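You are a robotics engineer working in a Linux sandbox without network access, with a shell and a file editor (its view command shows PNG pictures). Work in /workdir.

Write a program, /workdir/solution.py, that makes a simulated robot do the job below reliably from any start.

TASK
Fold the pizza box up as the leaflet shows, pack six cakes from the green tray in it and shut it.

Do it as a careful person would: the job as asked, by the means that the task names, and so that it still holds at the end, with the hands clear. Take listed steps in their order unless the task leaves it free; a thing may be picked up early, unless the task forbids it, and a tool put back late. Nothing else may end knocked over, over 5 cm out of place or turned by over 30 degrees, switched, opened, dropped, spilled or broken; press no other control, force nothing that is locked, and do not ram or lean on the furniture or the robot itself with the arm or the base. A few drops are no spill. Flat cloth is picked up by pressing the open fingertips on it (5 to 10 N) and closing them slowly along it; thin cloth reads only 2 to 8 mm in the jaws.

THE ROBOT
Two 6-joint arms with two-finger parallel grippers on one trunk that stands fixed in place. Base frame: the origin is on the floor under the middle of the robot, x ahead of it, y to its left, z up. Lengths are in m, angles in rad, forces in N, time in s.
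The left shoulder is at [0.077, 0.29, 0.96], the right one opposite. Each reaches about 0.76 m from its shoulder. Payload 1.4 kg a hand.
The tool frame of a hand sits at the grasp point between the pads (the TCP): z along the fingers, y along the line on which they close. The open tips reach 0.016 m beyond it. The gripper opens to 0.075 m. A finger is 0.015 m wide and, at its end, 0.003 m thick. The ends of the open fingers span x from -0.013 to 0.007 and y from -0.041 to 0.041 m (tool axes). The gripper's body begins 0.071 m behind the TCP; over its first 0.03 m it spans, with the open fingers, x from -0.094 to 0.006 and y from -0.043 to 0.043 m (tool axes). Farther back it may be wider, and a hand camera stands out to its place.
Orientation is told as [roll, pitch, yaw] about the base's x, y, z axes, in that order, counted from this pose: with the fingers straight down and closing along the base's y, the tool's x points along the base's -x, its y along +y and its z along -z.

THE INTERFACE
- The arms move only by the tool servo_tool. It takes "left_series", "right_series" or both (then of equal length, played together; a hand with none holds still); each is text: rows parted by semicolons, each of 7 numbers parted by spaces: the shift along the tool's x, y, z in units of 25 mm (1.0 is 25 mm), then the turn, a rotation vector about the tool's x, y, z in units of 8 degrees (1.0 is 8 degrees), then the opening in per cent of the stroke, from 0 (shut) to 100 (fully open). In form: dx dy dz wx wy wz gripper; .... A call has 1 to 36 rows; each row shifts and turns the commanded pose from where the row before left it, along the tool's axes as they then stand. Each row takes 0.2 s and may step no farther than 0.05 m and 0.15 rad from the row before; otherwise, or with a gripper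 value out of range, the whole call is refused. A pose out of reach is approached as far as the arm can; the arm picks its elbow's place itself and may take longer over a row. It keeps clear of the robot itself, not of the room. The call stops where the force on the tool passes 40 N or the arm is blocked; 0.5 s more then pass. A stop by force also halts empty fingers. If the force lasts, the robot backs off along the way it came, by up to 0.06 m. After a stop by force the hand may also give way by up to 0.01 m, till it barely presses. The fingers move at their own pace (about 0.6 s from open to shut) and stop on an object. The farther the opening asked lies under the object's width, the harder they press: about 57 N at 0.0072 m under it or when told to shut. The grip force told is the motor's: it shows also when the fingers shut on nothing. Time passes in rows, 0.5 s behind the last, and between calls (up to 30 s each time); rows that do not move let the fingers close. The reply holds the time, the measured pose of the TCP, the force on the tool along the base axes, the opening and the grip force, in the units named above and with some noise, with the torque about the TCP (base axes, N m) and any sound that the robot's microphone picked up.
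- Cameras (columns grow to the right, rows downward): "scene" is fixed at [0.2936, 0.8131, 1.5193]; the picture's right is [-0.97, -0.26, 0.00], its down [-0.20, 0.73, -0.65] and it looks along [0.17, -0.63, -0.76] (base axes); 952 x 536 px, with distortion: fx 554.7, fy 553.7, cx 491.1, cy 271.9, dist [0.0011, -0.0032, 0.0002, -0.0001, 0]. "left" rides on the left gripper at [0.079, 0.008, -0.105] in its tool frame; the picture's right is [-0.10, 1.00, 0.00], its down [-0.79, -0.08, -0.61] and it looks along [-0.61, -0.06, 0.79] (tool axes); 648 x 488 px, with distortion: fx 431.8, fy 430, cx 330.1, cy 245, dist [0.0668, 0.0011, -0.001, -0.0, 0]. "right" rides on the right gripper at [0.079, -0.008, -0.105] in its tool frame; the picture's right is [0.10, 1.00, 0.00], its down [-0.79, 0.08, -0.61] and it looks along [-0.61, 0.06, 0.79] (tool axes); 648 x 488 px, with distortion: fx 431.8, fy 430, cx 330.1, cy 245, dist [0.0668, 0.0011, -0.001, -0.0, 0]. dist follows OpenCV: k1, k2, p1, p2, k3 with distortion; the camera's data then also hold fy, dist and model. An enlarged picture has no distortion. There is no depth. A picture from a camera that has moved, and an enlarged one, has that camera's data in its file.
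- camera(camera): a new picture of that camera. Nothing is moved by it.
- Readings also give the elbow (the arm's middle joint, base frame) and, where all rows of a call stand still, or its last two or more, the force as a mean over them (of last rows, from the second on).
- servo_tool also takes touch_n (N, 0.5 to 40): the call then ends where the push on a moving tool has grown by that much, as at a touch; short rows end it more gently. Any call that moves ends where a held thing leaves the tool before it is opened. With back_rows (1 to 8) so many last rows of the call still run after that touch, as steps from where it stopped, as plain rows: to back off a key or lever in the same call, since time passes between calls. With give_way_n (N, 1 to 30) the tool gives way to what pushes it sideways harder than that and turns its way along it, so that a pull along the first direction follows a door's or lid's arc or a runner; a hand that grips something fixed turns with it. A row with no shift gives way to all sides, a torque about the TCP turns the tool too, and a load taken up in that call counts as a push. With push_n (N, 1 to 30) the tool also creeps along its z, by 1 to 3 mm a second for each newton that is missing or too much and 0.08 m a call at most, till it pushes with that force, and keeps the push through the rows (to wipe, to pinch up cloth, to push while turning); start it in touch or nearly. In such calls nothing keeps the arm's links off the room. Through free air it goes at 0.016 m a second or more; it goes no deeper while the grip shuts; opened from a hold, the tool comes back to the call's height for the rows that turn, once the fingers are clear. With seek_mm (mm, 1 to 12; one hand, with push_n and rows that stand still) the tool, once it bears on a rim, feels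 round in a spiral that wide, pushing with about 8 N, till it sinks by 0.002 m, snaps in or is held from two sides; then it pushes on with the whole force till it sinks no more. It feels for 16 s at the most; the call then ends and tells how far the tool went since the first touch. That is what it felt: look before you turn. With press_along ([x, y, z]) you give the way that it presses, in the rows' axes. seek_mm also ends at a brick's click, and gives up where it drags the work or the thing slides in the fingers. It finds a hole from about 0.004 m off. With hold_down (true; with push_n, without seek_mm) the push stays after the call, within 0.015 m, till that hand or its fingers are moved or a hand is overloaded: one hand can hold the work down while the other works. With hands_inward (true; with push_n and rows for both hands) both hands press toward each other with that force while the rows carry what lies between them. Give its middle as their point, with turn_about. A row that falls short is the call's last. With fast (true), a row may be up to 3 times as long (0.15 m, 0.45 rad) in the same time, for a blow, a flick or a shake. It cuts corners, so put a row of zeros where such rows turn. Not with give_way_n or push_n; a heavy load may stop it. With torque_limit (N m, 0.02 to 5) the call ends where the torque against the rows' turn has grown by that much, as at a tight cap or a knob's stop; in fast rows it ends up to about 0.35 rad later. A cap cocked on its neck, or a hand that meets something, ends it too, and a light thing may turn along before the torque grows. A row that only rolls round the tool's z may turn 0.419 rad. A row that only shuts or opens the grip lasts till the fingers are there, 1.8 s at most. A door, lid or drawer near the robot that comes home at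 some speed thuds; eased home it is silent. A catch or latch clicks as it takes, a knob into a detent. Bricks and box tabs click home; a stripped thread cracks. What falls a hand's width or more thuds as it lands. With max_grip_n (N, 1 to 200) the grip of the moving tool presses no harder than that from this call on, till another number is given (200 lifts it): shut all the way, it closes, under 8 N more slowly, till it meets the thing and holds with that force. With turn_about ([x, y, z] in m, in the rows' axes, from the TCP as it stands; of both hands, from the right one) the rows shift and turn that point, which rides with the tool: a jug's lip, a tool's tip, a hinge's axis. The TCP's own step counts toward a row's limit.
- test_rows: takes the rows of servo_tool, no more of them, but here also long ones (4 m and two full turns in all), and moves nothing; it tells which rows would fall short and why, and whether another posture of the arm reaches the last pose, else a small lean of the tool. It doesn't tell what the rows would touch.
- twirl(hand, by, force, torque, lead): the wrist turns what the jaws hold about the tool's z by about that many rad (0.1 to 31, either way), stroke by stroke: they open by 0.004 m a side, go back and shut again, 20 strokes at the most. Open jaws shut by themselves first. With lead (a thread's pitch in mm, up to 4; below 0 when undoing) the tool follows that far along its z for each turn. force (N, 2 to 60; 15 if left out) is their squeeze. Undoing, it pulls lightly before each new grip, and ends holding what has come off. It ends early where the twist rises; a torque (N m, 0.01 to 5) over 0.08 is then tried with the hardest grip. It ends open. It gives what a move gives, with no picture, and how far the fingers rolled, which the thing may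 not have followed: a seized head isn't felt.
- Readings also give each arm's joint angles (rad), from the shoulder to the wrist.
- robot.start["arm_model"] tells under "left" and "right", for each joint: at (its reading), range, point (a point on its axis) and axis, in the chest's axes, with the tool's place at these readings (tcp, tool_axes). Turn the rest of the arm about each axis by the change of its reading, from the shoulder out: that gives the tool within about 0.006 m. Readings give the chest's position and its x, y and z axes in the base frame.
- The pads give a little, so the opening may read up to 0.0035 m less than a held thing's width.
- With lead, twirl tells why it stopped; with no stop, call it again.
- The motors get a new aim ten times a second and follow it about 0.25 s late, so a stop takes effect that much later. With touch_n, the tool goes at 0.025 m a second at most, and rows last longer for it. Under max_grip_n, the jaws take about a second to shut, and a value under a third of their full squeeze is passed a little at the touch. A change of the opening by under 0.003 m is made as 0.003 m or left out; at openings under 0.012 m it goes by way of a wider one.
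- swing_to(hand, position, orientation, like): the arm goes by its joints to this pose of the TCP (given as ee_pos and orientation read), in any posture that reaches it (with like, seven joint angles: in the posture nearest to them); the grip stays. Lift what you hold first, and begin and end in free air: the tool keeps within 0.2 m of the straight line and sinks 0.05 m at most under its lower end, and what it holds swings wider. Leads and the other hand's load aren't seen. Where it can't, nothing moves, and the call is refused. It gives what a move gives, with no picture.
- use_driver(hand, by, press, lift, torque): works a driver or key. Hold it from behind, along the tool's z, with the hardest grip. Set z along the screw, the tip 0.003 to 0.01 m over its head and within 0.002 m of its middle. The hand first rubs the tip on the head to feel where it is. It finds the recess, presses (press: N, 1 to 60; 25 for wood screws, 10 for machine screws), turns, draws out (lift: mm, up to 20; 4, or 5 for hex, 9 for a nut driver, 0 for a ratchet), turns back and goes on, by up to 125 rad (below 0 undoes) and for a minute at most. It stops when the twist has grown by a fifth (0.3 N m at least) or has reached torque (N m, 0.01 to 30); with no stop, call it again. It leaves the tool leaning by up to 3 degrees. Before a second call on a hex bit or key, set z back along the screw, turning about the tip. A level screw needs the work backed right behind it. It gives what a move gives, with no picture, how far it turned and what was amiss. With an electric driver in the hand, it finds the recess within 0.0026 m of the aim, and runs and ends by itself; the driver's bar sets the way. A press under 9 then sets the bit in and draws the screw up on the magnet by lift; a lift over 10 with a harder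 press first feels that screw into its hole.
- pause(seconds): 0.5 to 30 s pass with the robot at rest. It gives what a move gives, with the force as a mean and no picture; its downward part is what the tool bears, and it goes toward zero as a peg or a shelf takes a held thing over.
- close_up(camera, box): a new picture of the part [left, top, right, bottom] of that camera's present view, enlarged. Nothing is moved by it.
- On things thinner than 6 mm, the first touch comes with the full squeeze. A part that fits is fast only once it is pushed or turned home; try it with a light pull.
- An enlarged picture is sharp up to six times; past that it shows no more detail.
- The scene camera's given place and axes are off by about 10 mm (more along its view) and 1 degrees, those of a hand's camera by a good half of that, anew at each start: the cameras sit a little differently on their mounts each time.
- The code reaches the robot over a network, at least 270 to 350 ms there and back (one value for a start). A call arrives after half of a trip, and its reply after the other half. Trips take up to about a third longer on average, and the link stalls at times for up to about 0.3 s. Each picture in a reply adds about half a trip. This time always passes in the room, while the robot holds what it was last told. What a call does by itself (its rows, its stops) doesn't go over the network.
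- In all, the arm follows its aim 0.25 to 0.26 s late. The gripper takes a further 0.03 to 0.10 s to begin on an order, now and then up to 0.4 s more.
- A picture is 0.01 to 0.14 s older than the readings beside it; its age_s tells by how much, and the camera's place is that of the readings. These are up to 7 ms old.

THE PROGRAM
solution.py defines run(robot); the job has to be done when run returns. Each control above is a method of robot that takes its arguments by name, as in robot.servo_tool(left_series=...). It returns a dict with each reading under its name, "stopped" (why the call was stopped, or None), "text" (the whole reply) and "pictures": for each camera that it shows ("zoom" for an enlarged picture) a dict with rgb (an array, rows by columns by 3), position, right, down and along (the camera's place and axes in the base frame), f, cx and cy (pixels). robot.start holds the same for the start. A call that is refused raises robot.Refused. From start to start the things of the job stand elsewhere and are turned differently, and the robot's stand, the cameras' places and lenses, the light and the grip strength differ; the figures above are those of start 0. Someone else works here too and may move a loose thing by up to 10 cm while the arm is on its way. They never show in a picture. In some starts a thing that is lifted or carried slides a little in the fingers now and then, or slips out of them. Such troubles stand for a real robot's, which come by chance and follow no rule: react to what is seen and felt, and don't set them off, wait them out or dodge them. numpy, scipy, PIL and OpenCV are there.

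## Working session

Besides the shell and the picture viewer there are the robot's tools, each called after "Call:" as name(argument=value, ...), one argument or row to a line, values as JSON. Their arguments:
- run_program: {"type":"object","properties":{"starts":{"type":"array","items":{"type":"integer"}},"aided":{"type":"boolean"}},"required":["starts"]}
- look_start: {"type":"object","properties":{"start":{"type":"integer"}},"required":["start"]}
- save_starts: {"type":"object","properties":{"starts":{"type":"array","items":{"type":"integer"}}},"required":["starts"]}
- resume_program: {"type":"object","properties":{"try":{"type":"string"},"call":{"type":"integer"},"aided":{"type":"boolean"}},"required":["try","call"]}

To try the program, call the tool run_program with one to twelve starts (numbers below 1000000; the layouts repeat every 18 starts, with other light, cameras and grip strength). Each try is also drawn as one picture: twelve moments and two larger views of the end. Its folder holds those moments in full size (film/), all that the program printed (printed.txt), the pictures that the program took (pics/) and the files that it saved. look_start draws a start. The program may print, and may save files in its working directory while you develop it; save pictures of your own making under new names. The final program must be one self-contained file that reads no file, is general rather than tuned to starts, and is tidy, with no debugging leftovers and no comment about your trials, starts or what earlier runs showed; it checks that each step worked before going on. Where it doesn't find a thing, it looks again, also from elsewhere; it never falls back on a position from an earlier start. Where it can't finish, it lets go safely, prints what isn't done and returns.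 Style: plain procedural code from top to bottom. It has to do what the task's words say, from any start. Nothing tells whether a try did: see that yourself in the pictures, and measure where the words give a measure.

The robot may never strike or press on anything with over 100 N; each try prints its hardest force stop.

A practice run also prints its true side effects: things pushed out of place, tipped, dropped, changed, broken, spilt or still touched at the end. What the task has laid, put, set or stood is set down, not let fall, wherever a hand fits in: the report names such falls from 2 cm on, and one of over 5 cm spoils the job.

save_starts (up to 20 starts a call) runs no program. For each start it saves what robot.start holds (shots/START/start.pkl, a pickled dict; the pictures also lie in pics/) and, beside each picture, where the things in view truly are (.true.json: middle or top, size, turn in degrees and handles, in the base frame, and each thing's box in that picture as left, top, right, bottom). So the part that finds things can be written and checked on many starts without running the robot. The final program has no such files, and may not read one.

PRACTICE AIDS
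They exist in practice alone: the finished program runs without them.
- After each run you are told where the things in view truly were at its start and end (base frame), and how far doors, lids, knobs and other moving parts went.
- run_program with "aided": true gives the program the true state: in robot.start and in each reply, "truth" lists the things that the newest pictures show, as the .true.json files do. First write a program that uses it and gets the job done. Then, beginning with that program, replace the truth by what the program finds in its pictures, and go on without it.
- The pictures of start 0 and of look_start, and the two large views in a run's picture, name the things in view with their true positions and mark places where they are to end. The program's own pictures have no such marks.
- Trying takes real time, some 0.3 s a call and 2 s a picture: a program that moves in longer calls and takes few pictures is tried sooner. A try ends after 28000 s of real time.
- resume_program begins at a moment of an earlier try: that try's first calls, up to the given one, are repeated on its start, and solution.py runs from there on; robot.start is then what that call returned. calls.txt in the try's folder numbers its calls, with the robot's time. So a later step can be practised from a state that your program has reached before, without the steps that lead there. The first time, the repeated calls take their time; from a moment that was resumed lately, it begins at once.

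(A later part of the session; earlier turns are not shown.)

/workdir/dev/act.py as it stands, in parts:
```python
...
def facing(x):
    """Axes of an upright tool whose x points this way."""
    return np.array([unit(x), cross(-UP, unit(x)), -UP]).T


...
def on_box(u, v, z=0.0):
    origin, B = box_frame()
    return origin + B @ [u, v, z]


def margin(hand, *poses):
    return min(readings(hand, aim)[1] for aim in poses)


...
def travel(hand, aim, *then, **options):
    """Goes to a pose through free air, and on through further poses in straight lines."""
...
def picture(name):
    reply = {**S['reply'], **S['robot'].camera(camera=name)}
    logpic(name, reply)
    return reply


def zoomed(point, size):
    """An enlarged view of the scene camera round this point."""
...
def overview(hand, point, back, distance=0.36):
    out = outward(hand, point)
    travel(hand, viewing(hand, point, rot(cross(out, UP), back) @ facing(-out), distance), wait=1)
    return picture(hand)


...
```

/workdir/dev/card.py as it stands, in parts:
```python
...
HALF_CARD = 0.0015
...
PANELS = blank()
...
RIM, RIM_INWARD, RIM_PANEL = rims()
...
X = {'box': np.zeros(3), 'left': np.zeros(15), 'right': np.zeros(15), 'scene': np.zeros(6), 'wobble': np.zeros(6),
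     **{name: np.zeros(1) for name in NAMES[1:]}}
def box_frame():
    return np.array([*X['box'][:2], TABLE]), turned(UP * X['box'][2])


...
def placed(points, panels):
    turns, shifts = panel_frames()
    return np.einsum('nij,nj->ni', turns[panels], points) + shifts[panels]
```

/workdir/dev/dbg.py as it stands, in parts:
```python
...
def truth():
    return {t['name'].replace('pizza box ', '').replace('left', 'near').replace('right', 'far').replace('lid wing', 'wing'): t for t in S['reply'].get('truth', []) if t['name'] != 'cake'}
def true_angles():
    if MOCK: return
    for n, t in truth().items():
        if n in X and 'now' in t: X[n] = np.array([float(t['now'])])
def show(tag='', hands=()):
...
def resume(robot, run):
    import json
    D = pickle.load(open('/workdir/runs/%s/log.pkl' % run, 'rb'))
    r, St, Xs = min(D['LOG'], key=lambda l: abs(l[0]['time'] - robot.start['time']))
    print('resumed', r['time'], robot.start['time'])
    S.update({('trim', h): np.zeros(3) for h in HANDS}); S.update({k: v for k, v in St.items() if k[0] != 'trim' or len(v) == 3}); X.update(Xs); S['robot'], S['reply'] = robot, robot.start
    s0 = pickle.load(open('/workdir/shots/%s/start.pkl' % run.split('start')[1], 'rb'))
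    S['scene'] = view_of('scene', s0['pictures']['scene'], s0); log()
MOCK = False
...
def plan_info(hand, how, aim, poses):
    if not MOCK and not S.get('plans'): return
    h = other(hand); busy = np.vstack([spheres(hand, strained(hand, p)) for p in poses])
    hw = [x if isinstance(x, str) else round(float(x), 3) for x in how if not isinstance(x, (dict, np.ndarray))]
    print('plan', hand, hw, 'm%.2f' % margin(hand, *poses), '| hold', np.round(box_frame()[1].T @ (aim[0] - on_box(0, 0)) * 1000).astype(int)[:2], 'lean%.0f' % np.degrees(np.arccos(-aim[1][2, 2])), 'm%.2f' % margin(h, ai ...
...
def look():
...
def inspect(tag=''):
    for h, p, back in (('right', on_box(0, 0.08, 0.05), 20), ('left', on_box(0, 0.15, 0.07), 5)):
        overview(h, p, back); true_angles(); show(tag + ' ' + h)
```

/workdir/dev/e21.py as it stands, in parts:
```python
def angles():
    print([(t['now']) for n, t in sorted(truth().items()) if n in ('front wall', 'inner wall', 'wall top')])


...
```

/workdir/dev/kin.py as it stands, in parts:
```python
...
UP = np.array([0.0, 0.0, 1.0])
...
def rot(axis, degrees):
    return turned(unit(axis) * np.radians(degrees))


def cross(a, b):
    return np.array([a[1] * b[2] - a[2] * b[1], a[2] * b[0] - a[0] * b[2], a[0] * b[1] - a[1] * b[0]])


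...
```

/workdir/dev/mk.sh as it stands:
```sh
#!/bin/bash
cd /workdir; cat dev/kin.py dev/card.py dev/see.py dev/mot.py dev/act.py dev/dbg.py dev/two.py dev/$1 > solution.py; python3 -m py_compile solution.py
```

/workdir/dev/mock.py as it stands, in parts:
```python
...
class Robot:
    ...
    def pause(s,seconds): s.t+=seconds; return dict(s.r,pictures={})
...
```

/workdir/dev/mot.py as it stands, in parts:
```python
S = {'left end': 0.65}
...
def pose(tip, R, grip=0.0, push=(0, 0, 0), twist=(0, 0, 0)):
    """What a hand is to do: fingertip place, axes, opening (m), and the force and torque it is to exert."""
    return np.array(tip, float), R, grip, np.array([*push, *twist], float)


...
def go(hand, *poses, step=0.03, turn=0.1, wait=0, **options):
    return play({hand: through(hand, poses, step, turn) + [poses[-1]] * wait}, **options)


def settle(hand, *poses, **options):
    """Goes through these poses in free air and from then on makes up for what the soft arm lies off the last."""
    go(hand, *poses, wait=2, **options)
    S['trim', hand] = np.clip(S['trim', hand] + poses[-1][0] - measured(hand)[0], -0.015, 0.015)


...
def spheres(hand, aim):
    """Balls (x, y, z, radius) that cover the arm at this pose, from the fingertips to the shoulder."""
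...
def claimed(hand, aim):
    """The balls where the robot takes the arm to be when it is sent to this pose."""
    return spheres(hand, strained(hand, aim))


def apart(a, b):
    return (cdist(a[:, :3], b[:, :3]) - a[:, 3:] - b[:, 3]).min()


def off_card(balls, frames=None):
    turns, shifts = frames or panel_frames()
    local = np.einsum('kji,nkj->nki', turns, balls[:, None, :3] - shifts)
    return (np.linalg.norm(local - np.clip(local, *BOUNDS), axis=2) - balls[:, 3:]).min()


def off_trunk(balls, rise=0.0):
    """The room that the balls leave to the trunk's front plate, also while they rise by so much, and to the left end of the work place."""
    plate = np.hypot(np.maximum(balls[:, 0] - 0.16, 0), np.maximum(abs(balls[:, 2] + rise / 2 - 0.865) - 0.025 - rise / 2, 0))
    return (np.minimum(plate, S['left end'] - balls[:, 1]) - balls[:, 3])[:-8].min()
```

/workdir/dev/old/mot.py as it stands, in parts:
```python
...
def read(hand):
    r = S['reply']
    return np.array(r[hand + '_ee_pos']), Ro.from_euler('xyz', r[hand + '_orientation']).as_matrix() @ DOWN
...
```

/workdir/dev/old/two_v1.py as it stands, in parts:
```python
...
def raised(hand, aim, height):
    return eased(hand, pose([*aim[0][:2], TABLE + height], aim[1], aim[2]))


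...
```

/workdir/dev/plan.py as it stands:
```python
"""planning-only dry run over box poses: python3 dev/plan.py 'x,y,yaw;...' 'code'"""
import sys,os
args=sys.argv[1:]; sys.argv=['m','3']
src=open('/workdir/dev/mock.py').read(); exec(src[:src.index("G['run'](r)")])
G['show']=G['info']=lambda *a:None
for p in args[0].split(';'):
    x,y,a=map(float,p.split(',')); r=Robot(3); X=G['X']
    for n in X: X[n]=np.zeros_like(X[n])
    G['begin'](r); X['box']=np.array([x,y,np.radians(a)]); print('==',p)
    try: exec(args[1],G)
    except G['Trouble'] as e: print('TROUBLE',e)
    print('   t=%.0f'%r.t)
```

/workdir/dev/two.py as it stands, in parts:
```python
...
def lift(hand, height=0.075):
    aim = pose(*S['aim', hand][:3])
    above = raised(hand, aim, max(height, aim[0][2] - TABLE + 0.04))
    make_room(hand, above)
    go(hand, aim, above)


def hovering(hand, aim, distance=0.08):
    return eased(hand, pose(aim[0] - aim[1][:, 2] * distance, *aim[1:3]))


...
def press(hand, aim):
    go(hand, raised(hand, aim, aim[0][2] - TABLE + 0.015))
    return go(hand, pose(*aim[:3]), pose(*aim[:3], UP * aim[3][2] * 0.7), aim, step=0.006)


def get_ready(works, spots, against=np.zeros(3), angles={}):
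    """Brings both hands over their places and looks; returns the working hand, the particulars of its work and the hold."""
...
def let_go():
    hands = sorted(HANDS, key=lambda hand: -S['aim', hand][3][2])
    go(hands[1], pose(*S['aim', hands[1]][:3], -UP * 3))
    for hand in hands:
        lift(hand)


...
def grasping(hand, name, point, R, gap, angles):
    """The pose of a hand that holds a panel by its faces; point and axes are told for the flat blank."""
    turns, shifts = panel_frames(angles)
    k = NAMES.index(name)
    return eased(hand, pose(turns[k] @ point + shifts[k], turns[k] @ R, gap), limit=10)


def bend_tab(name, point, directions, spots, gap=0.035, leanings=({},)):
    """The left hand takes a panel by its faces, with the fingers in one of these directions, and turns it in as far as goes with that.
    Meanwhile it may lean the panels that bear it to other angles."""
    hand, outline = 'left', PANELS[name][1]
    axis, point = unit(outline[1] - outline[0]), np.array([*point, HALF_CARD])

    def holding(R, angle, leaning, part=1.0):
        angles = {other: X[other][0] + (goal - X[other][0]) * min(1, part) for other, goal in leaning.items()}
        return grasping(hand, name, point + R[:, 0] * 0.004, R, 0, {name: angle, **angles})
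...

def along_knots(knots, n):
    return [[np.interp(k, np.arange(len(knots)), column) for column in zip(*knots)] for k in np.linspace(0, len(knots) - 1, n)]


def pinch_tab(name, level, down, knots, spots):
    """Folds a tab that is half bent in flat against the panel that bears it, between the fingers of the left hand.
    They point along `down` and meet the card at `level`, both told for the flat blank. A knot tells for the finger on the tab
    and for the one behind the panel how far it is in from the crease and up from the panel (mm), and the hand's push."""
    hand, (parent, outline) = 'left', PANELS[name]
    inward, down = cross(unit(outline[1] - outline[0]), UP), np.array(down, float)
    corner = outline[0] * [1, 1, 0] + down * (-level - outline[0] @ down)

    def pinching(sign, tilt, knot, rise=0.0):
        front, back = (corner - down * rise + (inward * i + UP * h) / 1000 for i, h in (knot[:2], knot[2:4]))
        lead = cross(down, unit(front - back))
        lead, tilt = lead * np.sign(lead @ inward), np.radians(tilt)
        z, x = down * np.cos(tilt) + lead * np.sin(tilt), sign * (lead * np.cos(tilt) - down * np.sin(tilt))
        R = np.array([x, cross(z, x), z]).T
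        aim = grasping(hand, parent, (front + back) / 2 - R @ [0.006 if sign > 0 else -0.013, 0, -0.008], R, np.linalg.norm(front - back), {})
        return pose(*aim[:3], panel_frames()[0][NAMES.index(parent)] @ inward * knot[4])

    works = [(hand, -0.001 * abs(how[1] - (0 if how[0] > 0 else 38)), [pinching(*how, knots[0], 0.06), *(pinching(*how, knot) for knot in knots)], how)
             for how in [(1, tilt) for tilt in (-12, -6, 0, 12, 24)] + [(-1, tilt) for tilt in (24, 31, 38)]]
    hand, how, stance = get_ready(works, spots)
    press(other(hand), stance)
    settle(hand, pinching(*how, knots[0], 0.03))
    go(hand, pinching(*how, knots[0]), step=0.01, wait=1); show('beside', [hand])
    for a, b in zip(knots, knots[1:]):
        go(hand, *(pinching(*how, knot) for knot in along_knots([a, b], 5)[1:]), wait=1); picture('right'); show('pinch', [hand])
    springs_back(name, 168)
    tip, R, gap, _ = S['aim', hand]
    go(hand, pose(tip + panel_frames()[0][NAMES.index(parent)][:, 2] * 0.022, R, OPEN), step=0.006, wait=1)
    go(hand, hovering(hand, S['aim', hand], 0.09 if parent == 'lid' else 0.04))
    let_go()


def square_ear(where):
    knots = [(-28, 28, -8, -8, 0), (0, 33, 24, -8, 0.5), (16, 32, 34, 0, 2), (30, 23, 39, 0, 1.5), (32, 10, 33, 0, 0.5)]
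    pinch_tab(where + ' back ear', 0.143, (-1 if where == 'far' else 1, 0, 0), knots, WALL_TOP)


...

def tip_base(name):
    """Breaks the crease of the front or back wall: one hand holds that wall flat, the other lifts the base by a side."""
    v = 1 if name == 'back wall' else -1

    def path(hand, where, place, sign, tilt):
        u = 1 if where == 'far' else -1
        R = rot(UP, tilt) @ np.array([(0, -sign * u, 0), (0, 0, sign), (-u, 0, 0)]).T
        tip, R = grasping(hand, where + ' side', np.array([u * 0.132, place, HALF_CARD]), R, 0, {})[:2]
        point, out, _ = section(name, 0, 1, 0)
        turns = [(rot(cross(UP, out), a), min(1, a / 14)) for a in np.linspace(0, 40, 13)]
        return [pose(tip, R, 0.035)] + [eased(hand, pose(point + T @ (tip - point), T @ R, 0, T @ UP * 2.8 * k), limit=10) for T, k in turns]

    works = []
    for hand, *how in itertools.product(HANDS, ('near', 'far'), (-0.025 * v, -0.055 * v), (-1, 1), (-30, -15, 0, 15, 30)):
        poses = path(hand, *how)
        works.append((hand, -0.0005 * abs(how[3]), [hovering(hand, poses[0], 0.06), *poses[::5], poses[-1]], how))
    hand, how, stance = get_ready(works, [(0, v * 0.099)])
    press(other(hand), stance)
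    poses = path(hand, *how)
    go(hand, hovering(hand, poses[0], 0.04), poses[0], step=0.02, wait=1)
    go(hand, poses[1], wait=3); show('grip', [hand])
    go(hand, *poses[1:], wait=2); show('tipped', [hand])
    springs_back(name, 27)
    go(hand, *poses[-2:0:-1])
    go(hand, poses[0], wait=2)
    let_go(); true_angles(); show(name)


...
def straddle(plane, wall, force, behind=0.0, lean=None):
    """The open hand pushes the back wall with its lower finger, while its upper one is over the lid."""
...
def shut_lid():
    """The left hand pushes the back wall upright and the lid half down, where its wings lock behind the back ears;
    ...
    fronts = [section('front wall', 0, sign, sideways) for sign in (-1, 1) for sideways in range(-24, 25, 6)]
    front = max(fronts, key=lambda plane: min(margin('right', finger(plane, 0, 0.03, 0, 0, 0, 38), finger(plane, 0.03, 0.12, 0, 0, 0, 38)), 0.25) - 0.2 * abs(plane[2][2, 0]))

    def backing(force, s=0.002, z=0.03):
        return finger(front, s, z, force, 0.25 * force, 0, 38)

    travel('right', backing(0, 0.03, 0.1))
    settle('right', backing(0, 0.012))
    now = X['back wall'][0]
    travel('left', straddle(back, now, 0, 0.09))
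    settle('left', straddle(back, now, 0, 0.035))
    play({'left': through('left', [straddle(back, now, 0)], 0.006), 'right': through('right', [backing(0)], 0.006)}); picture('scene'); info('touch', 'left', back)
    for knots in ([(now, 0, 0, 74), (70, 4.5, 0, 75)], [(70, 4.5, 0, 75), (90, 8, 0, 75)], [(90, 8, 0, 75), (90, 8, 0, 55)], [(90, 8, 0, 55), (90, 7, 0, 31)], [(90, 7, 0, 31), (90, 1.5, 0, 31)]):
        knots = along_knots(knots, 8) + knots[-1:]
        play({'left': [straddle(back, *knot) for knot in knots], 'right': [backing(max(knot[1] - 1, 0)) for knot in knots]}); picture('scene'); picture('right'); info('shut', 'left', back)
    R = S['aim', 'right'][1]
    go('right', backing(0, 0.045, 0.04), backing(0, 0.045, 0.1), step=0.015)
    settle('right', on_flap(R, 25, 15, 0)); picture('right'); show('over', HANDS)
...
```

Call:
resume_program(
  try="064_start3",
  call=373,
  aided=true,
)

```text
start 3: the program ran to its end; ended at 1494 s after 80 calls; force stops 0; side effects: cake box is still touched; picture: runs/067_start3/film.png
truly, at the start (base frame, m): pizza box middle [0.435, 0.186, 0.741], turned 6.0 degrees; cake middle [0.452, -0.251, 0.758], turned -1.0 degrees; pizza box inside top [0.435, 0.188, 0.743], turned 6.0 degrees; cake middle [0.454, -0.173, 0.758], turned -1.0 degrees; cake middle [0.376, -0.093, 0.758], turned -1.0 degrees; cake middle [0.374, -0.171, 0.758], turned -1.0 degrees; cake middle [0.372, -0.249, 0.758], turned -1.0 degrees; cake middle [0.456, -0.095, 0.758], turned -1.0 degrees; green tray middle [0.414, -0.172, 0.747], turned -1.0 degrees; pizza box left front ear middle [0.32, 0.066, 0.741], turned to -0.0 degrees (shut 90.0, open 0.0); pizza box left side middle [0.308, 0.173, 0.741],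 turned to 0.0 degrees (shut 90.0, open 0.0); pizza box front wall middle [0.446, 0.08, 0.741], turned to -0.0 degrees (shut 90.0, open 0.0); pizza box wall top middle [0.449, 0.051, 0.741], turned to -0.0 degrees (shut 90.0, open 0.0); pizza box left back ear middle [0.297, 0.279, 0.741], turned to 0.0 degrees (shut 90.0, open 0.0); pizza box inner wall middle [0.452, 0.023, 0.741], turned to -0.0 degrees (shut 90.0, open 0.0); pizza box back wall middle [0.424, 0.293, 0.741], turned to -0.0 degrees (shut 90.0, open 0.0)
truly, at the end (base frame, m): pizza box middle [0.425, 0.121, 0.741], turned 6.0 degrees; cake middle [0.452, -0.251, 0.758], turned -1.0 degrees; pizza box inside top [0.425, 0.123, 0.743], turned 6.0 degrees; cake middle [0.454, -0.173, 0.758], turned -1.0 degrees; cake middle [0.376, -0.093, 0.758], turned -1.0 degrees; cake middle [0.456, -0.095, 0.758], turned -1.0 degrees; pizza box left front ear middle [0.361, 0.036, 0.767], turned to 89.6 degrees (shut 90.0, open 0.0); pizza box left lid wing middle [0.315, 0.218, 0.852], turned to 80.2 degrees (shut 90.0, open 0.0); pizza box inner wall middle [0.432, 0.047, 0.768], turned to 92.9 degrees (shut 90.0, open 0.0); pizza box left side middle [0.324, 0.112, 0.767], turned to 90.7 degrees (shut 90.0, open 0.0); pizza box front wall middle [0.433, 0.04, 0.767], turned to 89.4 degrees (shut 90.0, open 0.0); pizza box wall top middle [0.433, 0.043, 0.793], turned to 86.3 degrees (shut 90.0, open 0.0); pizza box left back ear middle [0.345, 0.192, 0.767], turned to 91.2 degrees (shut 90.0, open 0.0); pizza box lid flap middle [0.413, 0.251, 0.946], turned to -0.5 degrees (shut 90.0, open 0.0); pizza box lid middle [0.413, 0.247, 0.848], turned to 51.2 degrees (shut 90.0, open 0.0); pizza box right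 front ear middle [0.505, 0.05, 0.768], turned to 89.6 degrees (shut 90.0, open 0.0)
truly, parts that move: pizza box left front ear turns from 90 (shut) to 0 (open) degrees: -0 at the start, -0 to 89.6 on the way, 89.6 at the end; pizza box left side turns from 90 (shut) to 0 (open) degrees: 0 at the start, 0 to 91.4 on the way, 90.7 at the end; pizza box front wall turns from 90 (shut) to 0 (open) degrees: -0 at the start, -0 to 89.4 on the way, 89.4 at the end; pizza box wall top turns from 90 (shut) to 0 (open) degrees: -0 at the start, -0 to 87 on the way, 86.3 at the end; pizza box left back ear turns from 90 (shut) to 0 (open) degrees: 0 at the start, 0 to 91.7 on the way, 91.2 at the end; pizza box inner wall turns from 90 (shut) to 0 (open) degrees: -0 at the start, -0 to 92.9 on the way, 92.9 at the end; pizza box back wall turns from 90 (shut) to 0 (open) degrees: -0 at the start, -0 to 43.2 on the way, 43.2 at the end; pizza box lid flap turns from 90 (shut) to 0 (open) degrees: -0.9 at the start, -0.9 to -0.5 on the way, -0.5 at the end
resumed 869.3 869.3
look [-4.8 -4.8  0. ] [0.44 0.56] t=880 box 426,117,4/0 WT=87 IW=92 NS=91 FW=89 NW=73 NBE=92 FFE=90
0 133.6 [76.1] [43.] [43.2]
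0 133.7 [77.7] [43.] [43.2]
0 133.9 [78.5] [43.] [43.2]
10 134.0 [79.7] [43.] [43.2]
20 134.4 [80.2] [43.] [43.2]
30 134.0 [80.2] [43.] [43.2]
60 134.0 [80.2] [43.] [43.2]
120 134.2 [80.2] [43.] [43.2]
240 134.4 [80.2] [43.] [43.2]
```

```bash
cd /workdir && cp dev/two.py dev/two_v1.py && python3 - <<'EOF'
s=open('/workdir/dev/two.py').read()
a=s.index("def bend_tab("); b=s.index("def tip_base(")
new='''def along_knots(knots, n):
    return [[np.interp(k, np.arange(len(knots)), column) for column in zip(*knots)] for k in np.linspace(0, len(knots) - 1, n)]


def supposing(place, function, *arguments):
    """What the function would give with the box at this place."""
    now, X['box'] = X['box'], np.array(place, float)
    result = function(*arguments)
    X['box'] = now
    return result


def box_places(yaws):
    """Places for the formed box between the table's edge, the leaflet and the tray, at these turns."""
    return [(x, max(0.11, S['right end'] + 0.1015 * abs(np.sin(a)) + 0.083 * np.cos(a)), a) for a in np.radians(yaws) for x in np.linspace(*S['depths'], 3)]


def wall_grip(how, gap=0.0, force=0.0):
    """The right hand's pose on the double front wall."""
    u, sign, lean = how
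    B = box_frame()[1]
    return pose(on_box(u, -0.078, 0.027), rot(B[:, 1], -lean) @ facing(sign * B[:, 0]), gap, -UP * force, -B[:, 0] * force * 0.015)


def take_box(yaws):
    """The right hand grips the front wall, in a way that lets it turn the box to these angles."""
    places = [X['box'], *box_places(yaws)[1::3]]
    how = S['grip'] = max(itertools.product((-0.055, -0.03, 0), (-1, 1), range(0, 41, 8)), key=lambda how: -0.002 * how[2] + how[0] + min(
        0.3, margin('right', hovering('right', wall_grip(how), 0.06)), *(margin('right', supposing(place, wall_grip, how)) for place in places)))
    travel('right', hovering('right', wall_grip(how, 0.05), 0.08))
    look()
    settle('right', hovering('right', wall_grip(how, 0.05), 0.04))
    go('right', wall_grip(how, 0.05), step=0.012, wait=1)
    go('right', wall_grip(how), wait=4)
    go('right', wall_grip(how, 0, 8)); show('taken %s' % (how,), ['right'])


def move_box(place):
    steps = along_knots([X['box'], place], 2 + int(np.linalg.norm((place - X['box']) * [40, 40, 9])))
    go('right', *(supposing(step, wall_grip, S['grip'], 0, 1) for step in steps))
    X['box'] = np.array(place, float)
    go('right', wall_grip(S['grip'], 0, 8), wait=1); show('moved', ['right'])


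def leave_box():
    go('right', wall_grip(S['grip']), wall_grip(S['grip'], 0.035), wait=2)
    go('right', hovering('right', S['aim', 'right'], 0.07))


def tab_path(name, point, R, ahead, peak, lid, n):
    """The left hand comes to a panel, takes it by its faces and turns it in to `peak`, while it leans the lid to that angle."""
    outline, now = PANELS[name][1], X[name][0]
    point = np.array([*point, HALF_CARD]) + R[:, 0] * 0.004
    first = grasping('left', name, point, rot(outline[1] - outline[0], ahead) @ R, 0.055 if outline[0, 1] > 0.1 else 0.035, {})
    bends = (dict(zip((name, 'lid'), (np.interp(k, [0, 1], [now + max(ahead, 0), peak]), np.interp(k, [0, 0.5], [X['lid'][0], lid])))) for k in np.linspace(0, 1, n))
    return [hovering('left', first, 0.06), first, *(grasping('left', name, point, R, 0, angles) for angles in bends)]


def tab_works(name, point, directions, peak, lids):
    """The ways to bend a panel with the fingers in one of these directions, the first of which are the better."""
    works = []
    for (rank, into), sign, ahead, lid in itertools.product(enumerate(directions), (-1, 1), (0, -12, 12), lids):
        R = np.array([cross(sign * UP, into), sign * UP, into]).T
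        if 'wing' not in name or R[0, 0] * point[0] < 0:
            how = name, point, R, ahead, peak, lid
            works.append(('left', -0.0005 * abs(ahead) - 0.008 * rank - 0.0004 * abs(lid - X['lid'][0]), tab_path(*how, 5), how))
    return works


def bend_tab(how):
    """Bends the panel and holds it a while, so that its crease takes the set."""
    name, point, R, _, peak, lid = how
    hand, poses = 'left', tab_path(*how, 21)
    settle(hand, hovering(hand, poses[1], 0.03))
    go(hand, poses[1], step=0.01, wait=1)
    go(hand, poses[2], wait=4); show('grip', [hand])
    go(hand, *poses[3:], turn=0.14, wait=1)
    S['robot'].pause(seconds=12); picture('left'); show('peak', [hand])
    X[name][0] = 0.59 * (peak - 5)
    poses = [grasping(hand, name, np.array([*point, HALF_CARD]) + R[:, 0] * 0.004, R, 0, {name: angle, 'lid': lid}) for angle in np.linspace(peak, X[name][0], 10)]
    go(hand, *poses, turn=0.14)
    go(hand, pose(*poses[-1][:2], 0.04), wait=2)
    go(hand, hovering(hand, S['aim', hand], 0.05 if 'ear' in name else 0.09))
    lift(hand)


def fold_front_ear(where):
    u = 1 if where == 'far' else -1
    works = tab_works(where + ' front ear', (u * 0.127, -0.116), [rot(UP, u * tilt) @ [-u, 0, 0] for tilt in (0, 12, -12, 24)], 140, [0])
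    _, how, stance = get_ready(works, [(-u * 0.07, -0.17), (-u * 0.03, -0.17)])
    press('right', stance)
    bend_tab(how)
    let_go()


def fold_held(name, point, directions, peak, lids, yaws):
    """The right hand turns the box to where the left one can best bend this panel, and holds it there."""
    def options():
        hold = wall_grip(S['grip'], 0, 8)
        holder, found = np.vstack([claimed('right', hold), spheres('right', hold)]), []
        worth = np.interp(margin('right', hold), [-1, 0.04, 0.15], [-2, 0, 0.02]) + 4 * min(off_trunk(np.c_[placed(RIM, RIM_PANEL), 0 * RIM_PANEL]), 0.04)
        works = [(merit + np.interp(margin('left', *poses), [-1, 0.04, 0.2], [-2, 0, 0.06]), poses, how) for _, merit, poses, how in tab_works(name, point, directions, peak, lids)]
        for merit, poses, how in sorted(works, key=lambda work: -work[0])[:5]:
            balls = [spheres('left', p) for p in poses]
            room = 3 * min(apart(np.vstack(balls), holder), 0.05) + 3 * min(*(off_trunk(b, 0.03) for b in balls), 0.025) + 3 * min(off_card(balls[1][8:]), 0.012)
            found.append((worth + merit + room, X['box'], how))
        return found

    _, place, how = max((option for place in box_places(yaws) for option in supposing(place, options)),
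                        key=lambda option: option[0] - 0.02 * abs(option[1][2] - X['box'][2]))
    if off_card(spheres('left', S['aim', 'left'])) < 0.15:
        go('left', raised('left', S['aim', 'left'], 0.3 if X['lid'] > 20 else 0.12))
    move_box(place); plan_info('left', [*place[:2], np.degrees(place[2]), *how[3:], np.degrees(np.arcsin(how[2][0 if 'ear' not in name else 1, 2]))], S['aim', 'right'], tab_path(*how, 9))
    glance()
    travel('left', tab_path(*how, 2)[0])
    bend_tab(how)


def fold_back_ear(where):
    u = 1 if where == 'far' else -1
    fold_held(where + ' back ear', (u * 0.127, 0.118), [rot(UP, -u * tilt) @ [-u, 0, 0] for tilt in (12, 0, -12)], 156, [0], (-15, 0, 15))


def fold_wing(where):
    u = 1 if where == 'far' else -1
    fold_held(where + ' wing', (u * 0.128, 0.25), [rot(UP, -u * tilt) @ [0, -1, 0] for tilt in (20, 14, 8, 2)], 157, X['lid'][0] + np.array([0, -15, 15]), (0, 15, 30, 45, 60))


def fold_lid_flap():
    fold_held('lid flap', (0, 0.305), [rot(UP, tilt) @ [0, -1, 0] for tilt in (0, 20, -20)], 118, np.array([65, 55, 45]) - X['back wall'][0], (-15, 0, 15))


FLOOR = [(u, v) for u in (-0.06, -0.04, -0.02) for v in (-0.025, -0.01, 0.005)]


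'''
s=s[:a]+new+s[b:]
open('/workdir/dev/two.py','w').write(s)
s=open('/workdir/dev/dbg.py').read()
s+='''def glance():
    overview('left', on_box(0, 0.13, 0.07), 5); true_angles()
    if MOCK: return
    zoomed(on_box(0, 0.04, 0.03), 0.2); true_angles()
    b = truth()['pizza box']; t = np.array([*b['centre'][:2], np.radians(b['yaw'])]); t[2] = (t[2] + 1.57) % np.pi - 1.57
    show('glance %s' % np.round((X['box'] - t) * [1000, 1000, 57.3], 1))
    X['box'] = t + S.get('gauge', [-0.004, -0.005, 0])
def room_for(x0, y0):
    S['plans'] = True; S['left end'] = max(0.63, y0 + 0.47); S['right end'] = y0 - 0.17; S['depths'] = np.clip([0.38, 0.44], x0 - 0.065, x0 + 0.01)
'''
open('/workdir/dev/dbg.py','w').write(s)
EOF
cat > dev/e32.py <<'EOF'


def run(robot):
    resume(robot, '066_start3'); true_angles(); room_for(0.435, 0.186)
    if MOCK: X['back wall'][0] = 40; X['lid'][0] = 42; X['near wing'][0] = 92
    take_box((-15, 20, 55))
    fold_wing('far')
    fold_lid_flap()
    move_box(np.array([0.41, 0.11, 0]))
    leave_box()
    inspect('flap')
EOF
tail -12 runs/066_start3/calls.txt | cut -c1-100
```

```text
391 967.1 s servo_tool
392 969.0 s servo_tool
393 970.6 s servo_tool
394 972.5 s servo_tool
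395 974.0 s servo_tool
396 975.6 s servo_tool
397 982.6 s servo_tool
398 985.3 s servo_tool
399 985.6 s camera
400 989.9 s servo_tool
401 993.1 s servo_tool
402 993.4 s camera
```

```bash
cd /workdir && sh dev/mk.sh e32.py && time python3 dev/mock.py 3 401 | grep -v '^[-\[]' | uniq | tail -30
```

```text
resumed 993.1 993.1
plan left [0.38, 0.145, 60.0, 0.0, 157.0, 42.0, -14.0] m0.21 | hold [  0 -78] lean32 m0.47 apart99 card-4 F-8
CARD left -6 20 21
CARD left -6 0 10
plan left [0.44, 0.11, 0.0, 0.0, 118.0, 5.0, 20.0] m0.23 | hold [  0 -78] lean32 m0.74 apart5 card-4 F-8
CLOSE 5 at 20/21 ['left', 'right'] ['fold_lid_flap', 'fold_held', 'bend_tab', 'go']
NEAR 6 at 19/21
CARD left -16 12 21
CLOSE 5 at 0/10 ['left', 'right'] ['fold_lid_flap', 'fold_held', 'bend_tab', 'go']
NEAR 6 at 0/10
CARD left -20 0 10
mock: time 1109 calls 38 pics 6
real	0m8.657s
user	0m8.648s
sys	0m0.094s
```

```bash
cd /workdir && python3 - <<'EOF'
s=open('/workdir/dev/two.py').read()
s=s.replace("itertools.product((-0.055, -0.03, 0), (-1, 1), range(0, 41, 8)), key=lambda how: -0.002 * how[2] + how[0] + min(","itertools.product([-0.055], (-1, 1), range(0, 41, 8)), key=lambda how: -0.002 * how[2] + min(")
s=s.replace("room = 3 * min(apart(np.vstack(balls), holder), 0.05) +","room = np.interp(apart(np.vstack(balls), holder), [-0.1, 0.03, 0.05], [-2, 0, 0.05]) +")
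s=s.replace("key=lambda work: -work[0])[:5]:","key=lambda work: -work[0])[:8]:")
s=s.replace("fold_held('lid flap', (0, 0.305)","fold_held('lid flap', (0.03, 0.305)")
open('/workdir/dev/two.py','w').write(s)
EOF
sh dev/mk.sh e32.py && time python3 dev/mock.py 3 401 | grep -v '^[-\[]' | uniq | tail -30
python3 dev/plan.py '0.348,0.176,0;0.507,0.235,0;0.48,0.308,0;0.398,0.276,0' "
x0,y0=X['box'][:2]; room_for(x0,y0); X['box']=np.array([x0-0.02,y0-0.03,0.])
for n in NAMES[1:]:
    if 'side' in n or 'front' in n or n in ('wall top','inner wall'): X[n][0]=90
take_box((-15,20,55)); fold_back_ear('far'); fold_back_ear('near'); leave_box()
X['back wall'][0]=35; X['lid'][0]=50
take_box((-15,20,55)); fold_wing('near'); fold_wing('far'); fold_lid_flap()" | grep -v '^-\|^CARD' | uniq
```

```text
resumed 993.1 993.1
plan left [0.38, 0.145, 60.0, 0.0, 157.0, 42.0, -14.0] m0.21 | hold [-55 -78] lean24 m0.61 apart107 card-4 F-8
CARD left -6 20 21
CARD left -6 0 10
PLATE right 9
plan left [0.38, 0.11, 0.0, 0.0, 118.0, 5.0, 20.0] m0.23 | hold [-55 -78] lean24 m1.06 apart40 card-4 F-8
PLATE right 9
CARD left -21 19 21
PLATE right 9
CARD left -21 0 10
PLATE right 9
mock: time 1109 calls 38 pics 6
== 0.348,0.176,0
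PLATE right 9
PLATE right -16
PLATE right -15
PLATE right 0
plan left [0.358, 0.112, -15.0, 0.0, 156.0, 0.0, 12.0] m0.31 | hold [-55 -78] lean8 m0.77 apart9 card-4 F-8
PLATE right 0
CLOSE 9 at 16/21 ['left', 'right'] ['fold_back_ear', 'fold_held', 'bend_tab', 'go']
NEAR 15 at 16/21
PLATE right 0
CLOSE 9 at 3/10 ['left', 'right'] ['fold_back_ear', 'fold_held', 'bend_tab', 'go']
NEAR 15 at 3/10
PLATE right 0
plan left [0.358, 0.112, -15.0, 0.0, 156.0, 0.0, 12.0] m0.50 | hold [-55 -78] lean8 m0.77 apart2 card-4 F-8
PLATE right 0
CLOSE 24 at 14/15 ['left', 'right'] ['fold_back_ear', 'fold_held', 'travel', 'go']
NEAR 27 at 14/15
PLATE right 0
CLOSE 30 at 0/3 ['left', 'right'] ['fold_held', 'bend_tab', 'settle', 'go']
NEAR 30 at 0/3
PLATE right 0
NEAR 27 at 2/5
PLATE right 0
NEAR 27 at 0/5
PLATE right 0
CLOSE 2 at 19/21 ['left', 'right'] ['fold_back_ear', 'fold_held', 'bend_tab', 'go']
NEAR -10 at 19/21
PLATE right 0
CLOSE 2 at 0/10 ['left', 'right'] ['fold_back_ear', 'fold_held', 'bend_tab', 'go']
NEAR -10 at 0/10
PLATE right 0
CLOSE 18 at 1/2 ['left', 'right'] ['fold_back_ear', 'fold_held', 'bend_tab', 'go']
NEAR 19 at 1/2
PLATE right 0
CLOSE 18 at 0/3 ['left', 'right'] ['fold_held', 'bend_tab', 'lift', 'go']
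NEAR 12 at 2/3
PLATE right 0
CLOSE 12 at 2/6 ['right'] ['<module>', '<module>', 'leave_box', 'go']
NEAR 12 at 0/6
PLATE right 0
CLOSE 13 at 0/3 ['right'] ['<module>', '<module>', 'leave_box', 'go']
NEAR 13 at 0/3
PLATE right 3
PLATE right 14
PLATE right -1
PLATE right 0
plan left [0.358, 0.112, 15.0, 0.0, 157.0, 35.0, -76.0] m0.22 | hold [-55 -78] lean8 m0.83 apart101 card-4 F-8
plan left [0.358, 0.135, 60.0, 0.0, 157.0, 50.0, -14.0] m0.21 | hold [-55 -78] lean8 m0.30 apart59 card-4 F-8
PLATE right 0
plan left [0.358, 0.112, -15.0, 0.0, 118.0, 10.0, 0.0] m0.08 | hold [-55 -78] lean8 m0.77 apart57 card-4 F-8
PLATE right 0
   t=250
== 0.507,0.235,0
CLOSE -36 at 0/17 ['left'] ['travel', 'make_room', 'park', 'go']
NEAR -36 at 0/17
PLATE right 6
plan left [0.442, 0.171, 15.0, 0.0, 156.0, 0.0, 12.0] m0.16 | hold [-55 -78] lean40 m1.01 apart95 card-5 F-8
plan left [0.442, 0.171, -15.0, -12.0, 156.0, 0.0, 12.0] m0.54 | hold [-55 -78] lean40 m0.47 apart-5 card-5 F-8
CLOSE 8 at 14/15 ['left', 'right'] ['fold_back_ear', 'fold_held', 'travel', 'go']
NEAR -10 at 12/15
CLOSE 5 at 1/4 ['left', 'right'] ['fold_held', 'bend_tab', 'settle', 'go']
NEAR 3 at 0/4
CLOSE 6 at 0/5 ['left', 'right'] ['fold_back_ear', 'fold_held', 'bend_tab', 'go']
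NEAR 10 at 0/5
CLOSE -1 at 2/7 ['left', 'right'] ['fold_back_ear', 'fold_held', 'bend_tab', 'go']
NEAR 15 at 2/7
CLOSE -6 at 1/21 ['left', 'right'] ['fold_back_ear', 'fold_held', 'bend_tab', 'go']
NEAR 7 at 18/21
CLOSE -2 at 0/10 ['left', 'right'] ['fold_back_ear', 'fold_held', 'bend_tab', 'go']
NEAR 7 at 1/10
NEAR 30 at 1/2
NEAR 23 at 2/3
CLOSE 23 at 2/6 ['right'] ['<module>', '<module>', 'leave_box', 'go']
NEAR 23 at 0/6
PLATE right -4
PLATE right 1
plan left [0.442, 0.195, 45.0, 0.0, 157.0, 35.0, -70.0] m0.35 | hold [-55 -78] lean32 m0.53 apart68 card-4 F-8
plan left [0.442, 0.194, 60.0, -12.0, 157.0, 50.0, -8.0] m0.20 | hold [-55 -78] lean32 m0.33 apart130 card-4 F-8
plan left [0.442, 0.171, 15.0, 0.0, 118.0, 10.0, 20.0] m0.27 | hold [-55 -78] lean32 m0.78 apart72 card-4 F-8
   t=247
== 0.48,0.308,0
CLOSE -18 at 0/17 ['left'] ['travel', 'make_room', 'park', 'go']
NEAR -18 at 0/17
REACH right -0.0 3 5 [ 1.09  1.49  0.24  1.04 -0.61  0.97]
REACH right 0.0 0 5 [ 1.09  1.49  0.24  1.04 -0.61  0.97]
REACH right 0.0 0 3 [ 1.09  1.49  0.24  1.04 -0.61  0.97]
REACH right 0.0 0 6 [ 1.09  1.49  0.24  1.04 -0.61  0.97]
plan left [0.415, 0.221, 0.0, 0.0, 156.0, 0.0, 12.0] m0.20 | hold [-55 -78] lean40 m0.53 apart94 card-5 F-8
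plan left [0.415, 0.221, 0.0, -12.0, 156.0, 0.0, 12.0] m0.39 | hold [-55 -78] lean40 m0.53 apart-2 card-5 F-8
CLOSE 4 at 15/16 ['left', 'right'] ['fold_back_ear', 'fold_held', 'travel', 'go']
NEAR -18 at 13/16
CLOSE 2 at 0/4 ['left', 'right'] ['fold_held', 'bend_tab', 'settle', 'go']
NEAR 2 at 0/4
CLOSE 5 at 0/5 ['left', 'right'] ['fold_back_ear', 'fold_held', 'bend_tab', 'go']
NEAR 10 at 0/5
CLOSE 2 at 2/7 ['left', 'right'] ['fold_back_ear', 'fold_held', 'bend_tab', 'go']
NEAR 15 at 2/7
CLOSE -2 at 19/21 ['left', 'right'] ['fold_back_ear', 'fold_held', 'bend_tab', 'go']
NEAR 7 at 18/21
CLOSE -2 at 0/10 ['left', 'right'] ['fold_back_ear', 'fold_held', 'bend_tab', 'go']
NEAR 7 at 1/10
NEAR 23 at 2/3
CLOSE 23 at 2/6 ['right'] ['<module>', '<module>', 'leave_box', 'go']
NEAR 23 at 0/6
PLATE right -19
PLATE right -16
PLATE right 2
plan left [0.415, 0.268, 45.0, 0.0, 157.0, 35.0, -70.0] m0.24 | hold [-55 -78] lean32 m0.23 apart85 card-4 F-8
plan left [0.415, 0.267, 60.0, 0.0, 157.0, 65.0, -2.0] m0.21 | hold [-55 -78] lean32 m0.07 apart93 card-4 F-8
plan left [0.44, 0.244, 15.0, 0.0, 118.0, 10.0, 20.0] m0.25 | hold [-55 -78] lean32 m0.31 apart66 card-4 F-8
   t=244
== 0.398,0.276,0
CLOSE -30 at 0/21 ['left'] ['travel', 'make_room', 'park', 'go']
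NEAR -30 at 0/21
PLATE right -24
PLATE right -18
PLATE right 8
PLATE right 9
plan left [0.38, 0.189, 0.0, 0.0, 156.0, 0.0, 12.0] m0.38 | hold [-55 -78] lean40 m0.87 apart95 card-5 F-8
PLATE right 9
PLATE right 5
plan left [0.38, 0.212, -15.0, -12.0, 156.0, 0.0, 12.0] m0.62 | hold [-55 -78] lean40 m0.30 apart-10 card-5 F-8
PLATE right 5
CLOSE 14 at 13/14 ['left', 'right'] ['fold_back_ear', 'fold_held', 'travel', 'go']
NEAR 0 at 12/14
PLATE right 5
CLOSE 8 at 2/4 ['left', 'right'] ['fold_held', 'bend_tab', 'settle', 'go']
NEAR 6 at 0/4
PLATE right 5
CLOSE 8 at 0/5 ['left', 'right'] ['fold_back_ear', 'fold_held', 'bend_tab', 'go']
NEAR 10 at 0/5
PLATE right 5
CLOSE -3 at 2/7 ['left', 'right'] ['fold_back_ear', 'fold_held', 'bend_tab', 'go']
NEAR 15 at 2/7
PLATE right 5
CLOSE -10 at 1/21 ['left', 'right'] ['fold_back_ear', 'fold_held', 'bend_tab', 'go']
NEAR 7 at 18/21
PLATE right 5
CLOSE -1 at 0/10 ['left', 'right'] ['fold_back_ear', 'fold_held', 'bend_tab', 'go']
NEAR 7 at 1/10
PLATE right 5
NEAR 30 at 1/2
PLATE right 5
NEAR 26 at 1/3
PLATE right 5
CLOSE 26 at 2/6 ['right'] ['<module>', '<module>', 'leave_box', 'go']
NEAR 26 at 0/6
PLATE right 5
PLATE right -24
PLATE right -11
plan left [0.408, 0.229, 30.0, 12.0, 157.0, 35.0, -70.0] m0.23 | hold [-55 -78] lean32 m0.59 apart81 card-4 F-8
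plan left [0.38, 0.235, 60.0, 0.0, 157.0, 50.0, -8.0] m0.19 | hold [-55 -78] lean32 m0.45 apart125 card-4 F-8
plan left [0.38, 0.212, 15.0, 0.0, 118.0, 10.0, 20.0] m0.25 | hold [-55 -78] lean32 m0.76 apart70 card-4 F-8
   t=247
real	0m8.527s
user	0m8.682s
sys	0m0.047s
```

```bash
cd /workdir && python3 - <<'EOF'
s=open('/workdir/dev/two.py').read()
a=s.index("def take_box("); b=s.index("def move_box(")
s=s[:a]+'''def wall_grips():
    """The ways to grip the front wall where it now stands, with the merit of each and the room that it takes up."""
    found = {}
    for how in itertools.product((-0.06, -0.02, 0.02, 0.06), (-1, 1), range(0, 41, 10)):
        aim = wall_grip(how, 0, 8)
        reach = margin('right', aim, hovering('right', aim, 0.05))
        if reach > 0.04:
            balls = np.vstack([claimed('right', aim), spheres('right', aim)])
            found[how] = np.interp(reach, [0.04, 0.15], [0, 0.02]) + np.interp(off_trunk(balls[len(balls) // 2:], 0.03), [-0.1, 0.012, 0.03], [-2, 0, 0.02]) - 0.0002 * how[2], balls
    return found


def take_box(how):
    """The right hand grips the front wall."""
    if S.get('grip') != how:
        leave_box()
        travel('right', hovering('right', wall_grip(how, 0.05), 0.08))
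        look()
        settle('right', hovering('right', wall_grip(how, 0.05), 0.04))
        go('right', wall_grip(how, 0.05), step=0.012, wait=1)
        go('right', wall_grip(how), wait=4); show('taken %s' % (how,), ['right'])
        S['grip'] = how


'''+s[b:]
s=s.replace('''    go('right', wall_grip(S['grip']), wall_grip(S['grip'], 0.035), wait=2)
    go('right', hovering('right', S['aim', 'right'], 0.07))
''','''    if how := S.pop('grip', None):
        go('right', wall_grip(how), wall_grip(how, 0.035), wait=2)
        go('right', hovering('right', S['aim', 'right'], 0.07))
''')
a=s.index("    def options():"); b=s.index("    move_box(place); plan_info")
s=s[:a]+'''    def options():
        grips, found = wall_grips(), []
        worth = 4 * min(off_trunk(np.c_[placed(RIM, RIM_PANEL), 0 * RIM_PANEL]), 0.04)
        works = [(merit + np.interp(margin('left', *poses), [-1, 0.04, 0.2], [-2, 0, 0.06]), poses, how) for _, merit, poses, how in tab_works(name, point, directions, peak, lids)]
        for merit, poses, how in sorted(works, key=lambda work: -work[0])[:6]:
            balls = [spheres('left', p) for p in poses]
            merit += worth + 3 * min(*(off_trunk(b, 0.03) for b in balls), 0.025) + 3 * min(off_card(balls[1][8:]), 0.012)
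            found += [(merit + grips[grip][0] + here[grip][0] + np.interp(apart(np.vstack(balls), grips[grip][1]), [-0.1, 0.03, 0.05], [-2, 0, 0.05]), X['box'], grip, how)
                      for grip in grips.keys() & here.keys()]
        return found

    here = wall_grips()
    _, place, grip, how = max((option for place in box_places(yaws) for option in supposing(place, options)),
                              key=lambda option: option[0] - 0.02 * abs(option[1][2] - X['box'][2]) + 0.03 * (option[2] == S.get('grip')))
    if off_card(spheres('left', S['aim', 'left'])) < 0.15:
        go('left', raised('left', S['aim', 'left'], 0.3 if X['lid'] > 20 else 0.12))
    take_box(grip)
'''+s[b:]
s=s.replace("0.05 if 'ear' in name else 0.09","0.05 if name.endswith('ear') else 0.09").replace("how[2][0 if 'ear' not in name else 1, 2]","how[2][int(name.endswith('ear')), 2]")
open('/workdir/dev/two.py','w').write(s)
EOF
sed -i '/take_box/d' dev/e32.py
sh dev/mk.sh e32.py && time python3 dev/mock.py 3 401 | grep -v '^[-\[]' | uniq | tail -30
python3 dev/plan.py '0.348,0.176,0;0.507,0.235,0;0.48,0.308,0;0.398,0.276,0' "
x0,y0=X['box'][:2]; room_for(x0,y0); X['box']=np.array([x0-0.02,y0-0.03,0.]); S.pop('grip',0); park('left')
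for n in NAMES[1:]:
    if 'side' in n or 'front' in n or n in ('wall top','inner wall'): X[n][0]=90
fold_back_ear('far'); fold_back_ear('near'); leave_box()
X['back wall'][0]=35; X['lid'][0]=50
fold_wing('near'); fold_wing('far'); fold_lid_flap()" | grep -v '^-\|^CARD' | uniq
```

```text
resumed 993.1 993.1
plan left [0.38, 0.145, 60.0, 0.0, 157.0, 42.0, -14.0] m0.21 | hold [-60 -78] lean10 m0.16 apart79 card-4 F-8
CARD left -6 20 21
CARD left -6 0 10
plan left [0.44, 0.11, 0.0, 0.0, 118.0, 5.0, 20.0] m0.22 | hold [-60 -78] lean40 m1.01 apart87 card-5 F-8
CARD left -21 19 21
CARD left -21 0 10
PLATE right -24
mock: time 1120 calls 43 pics 6
== 0.348,0.176,0
PLATE right 6
PLATE right 2
PLATE right 11
plan left [0.358, 0.112, -15.0, 0.0, 156.0, 0.0, 12.0] m0.31 | hold [-20 -78] lean20 m0.34 apart43 card-8 F-8
NEAR 29 at 18/21
NEAR 28 at 1/10
PLATE right 8
PLATE right 10
plan left [0.358, 0.112, -15.0, 0.0, 156.0, 0.0, 12.0] m0.50 | hold [ 60 -78] lean0 m0.34 apart44 card-5 F-8
plan left [0.358, 0.112, 15.0, 0.0, 157.0, 35.0, 14.0] m0.22 | hold [-20 -78] lean0 m0.38 apart120 card-5 F-8
plan left [0.358, 0.135, 60.0, 0.0, 157.0, 50.0, -14.0] m0.21 | hold [-60 -78] lean10 m0.41 apart66 card-4 F-8
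plan left [0.358, 0.112, -15.0, 0.0, 118.0, 10.0, 0.0] m0.08 | hold [ 20 -78] lean30 m0.89 apart58 card-4 F-8
   t=291
== 0.507,0.235,0
CLOSE -24 at 0/17 ['left'] ['<module>', '<module>', 'park', 'go']
NEAR -24 at 0/17
plan left [0.442, 0.171, 15.0, 0.0, 156.0, 0.0, 12.0] m0.16 | hold [-60 -78] lean30 m0.76 apart71 card-4 F-8
plan left [0.442, 0.171, 15.0, 12.0, 156.0, 0.0, 12.0] m0.23 | hold [ 60 -78] lean40 m0.27 apart31 card-6 F-8
NEAR 17 at 18/21
NEAR 17 at 1/10
plan left [0.442, 0.188, 30.0, 12.0, 157.0, 35.0, 20.0] m0.35 | hold [-60 -78] lean20 m0.31 apart81 card-3 F-8
plan left [0.442, 0.195, 45.0, 0.0, 157.0, 50.0, -20.0] m0.08 | hold [-60 -78] lean20 m0.14 apart76 card-3 F-8
plan left [0.442, 0.171, 15.0, 0.0, 118.0, 10.0, 20.0] m0.27 | hold [-60 -78] lean30 m0.76 apart69 card-4 F-8
   t=258
== 0.48,0.308,0
CLOSE -20 at 0/17 ['left'] ['<module>', '<module>', 'park', 'go']
NEAR -20 at 0/17
real	0m11.877s
user	0m11.837s
sys	0m0.118s
Traceback (most recent call last):
  File "/workdir/dev/plan.py", line 10, in <module>
    try: exec(args[1],G)
         ~~~~^^^^^^^^^^^
  File "<string>", line 5, in <module>
  File "solution.py", line 1129, in fold_back_ear
    fold_held(where + ' back ear', (u * 0.127, 0.118), [rot(UP, -u * tilt) @ [-u, 0, 0] for tilt in (12, 0, -12)], 156, [0], (-15, 0, 15))
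    ~~~~~~~~~^^^^^^^^^^^^^^^^^^^^^^^^^^^^^^^^^^^^^^^^^^^^^^^^^^^^^^^^^^^^^^^^^^^^^^^^^^^^^^^^^^^^^^^^^^^^^^^^^^^^^^^^^^^^^^^^^^^^^^^^^^^^^
  File "solution.py", line 1116, in fold_held
    _, place, grip, how = max((option for place in box_places(yaws) for option in supposing(place, options)),
                          ~~~^^^^^^^^^^^^^^^^^^^^^^^^^^^^^^^^^^^^^^^^^^^^^^^^^^^^^^^^^^^^^^^^^^^^^^^^^^^^^^^^
ValueError: max() iterable argument is empty
```

```bash
cd /workdir && python3 - <<'EOF'
s=open('/workdir/dev/two.py').read()
s=s.replace("""    now = X['back wall'][0]
    travel('left', straddle(back""","""    now = max(22, X['back wall'][0])
    travel('left', straddle(back""")
open('/workdir/dev/two.py','w').write(s)
EOF
cat > dev/e32.py <<'EOF'


def run(robot):
    resume(robot, '066_start3'); true_angles(); room_for(0.435, 0.186)
    if MOCK: X['back wall'][0] = 40; X['lid'][0] = 42; X['near wing'][0] = 92
    fold_wing('far')
    fold_lid_flap()
    leave_box()
    inspect('flap'); glance()
    shut_lid()
EOF
sh dev/mk.sh e32.py && time python3 dev/mock.py 3 401 | grep -v '^[-\[]\|^CARD' | uniq | tail -30
```

```text
resumed 993.1 993.1
plan left [0.38, 0.145, 60.0, 0.0, 157.0, 42.0, -14.0] m0.21 | hold [-60 -78] lean10 m0.16 apart79 card-4 F-8
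plan left [0.44, 0.11, 0.0, 0.0, 118.0, 5.0, 20.0] m0.22 | hold [-60 -78] lean40 m1.01 apart87 card-5 F-8
PLATE right 1
PLATE right 6
CLOSE 30 at 7/9 ['left', 'right'] ['<module>', 'run', 'shut_lid']
CLOSE 29 at 5/8 ['left', 'right'] ['<module>', 'run', 'shut_lid', 'go']
mock: time 1198 calls 68 pics 29
real	0m9.989s
user	0m10.086s
sys	0m0.081s
```

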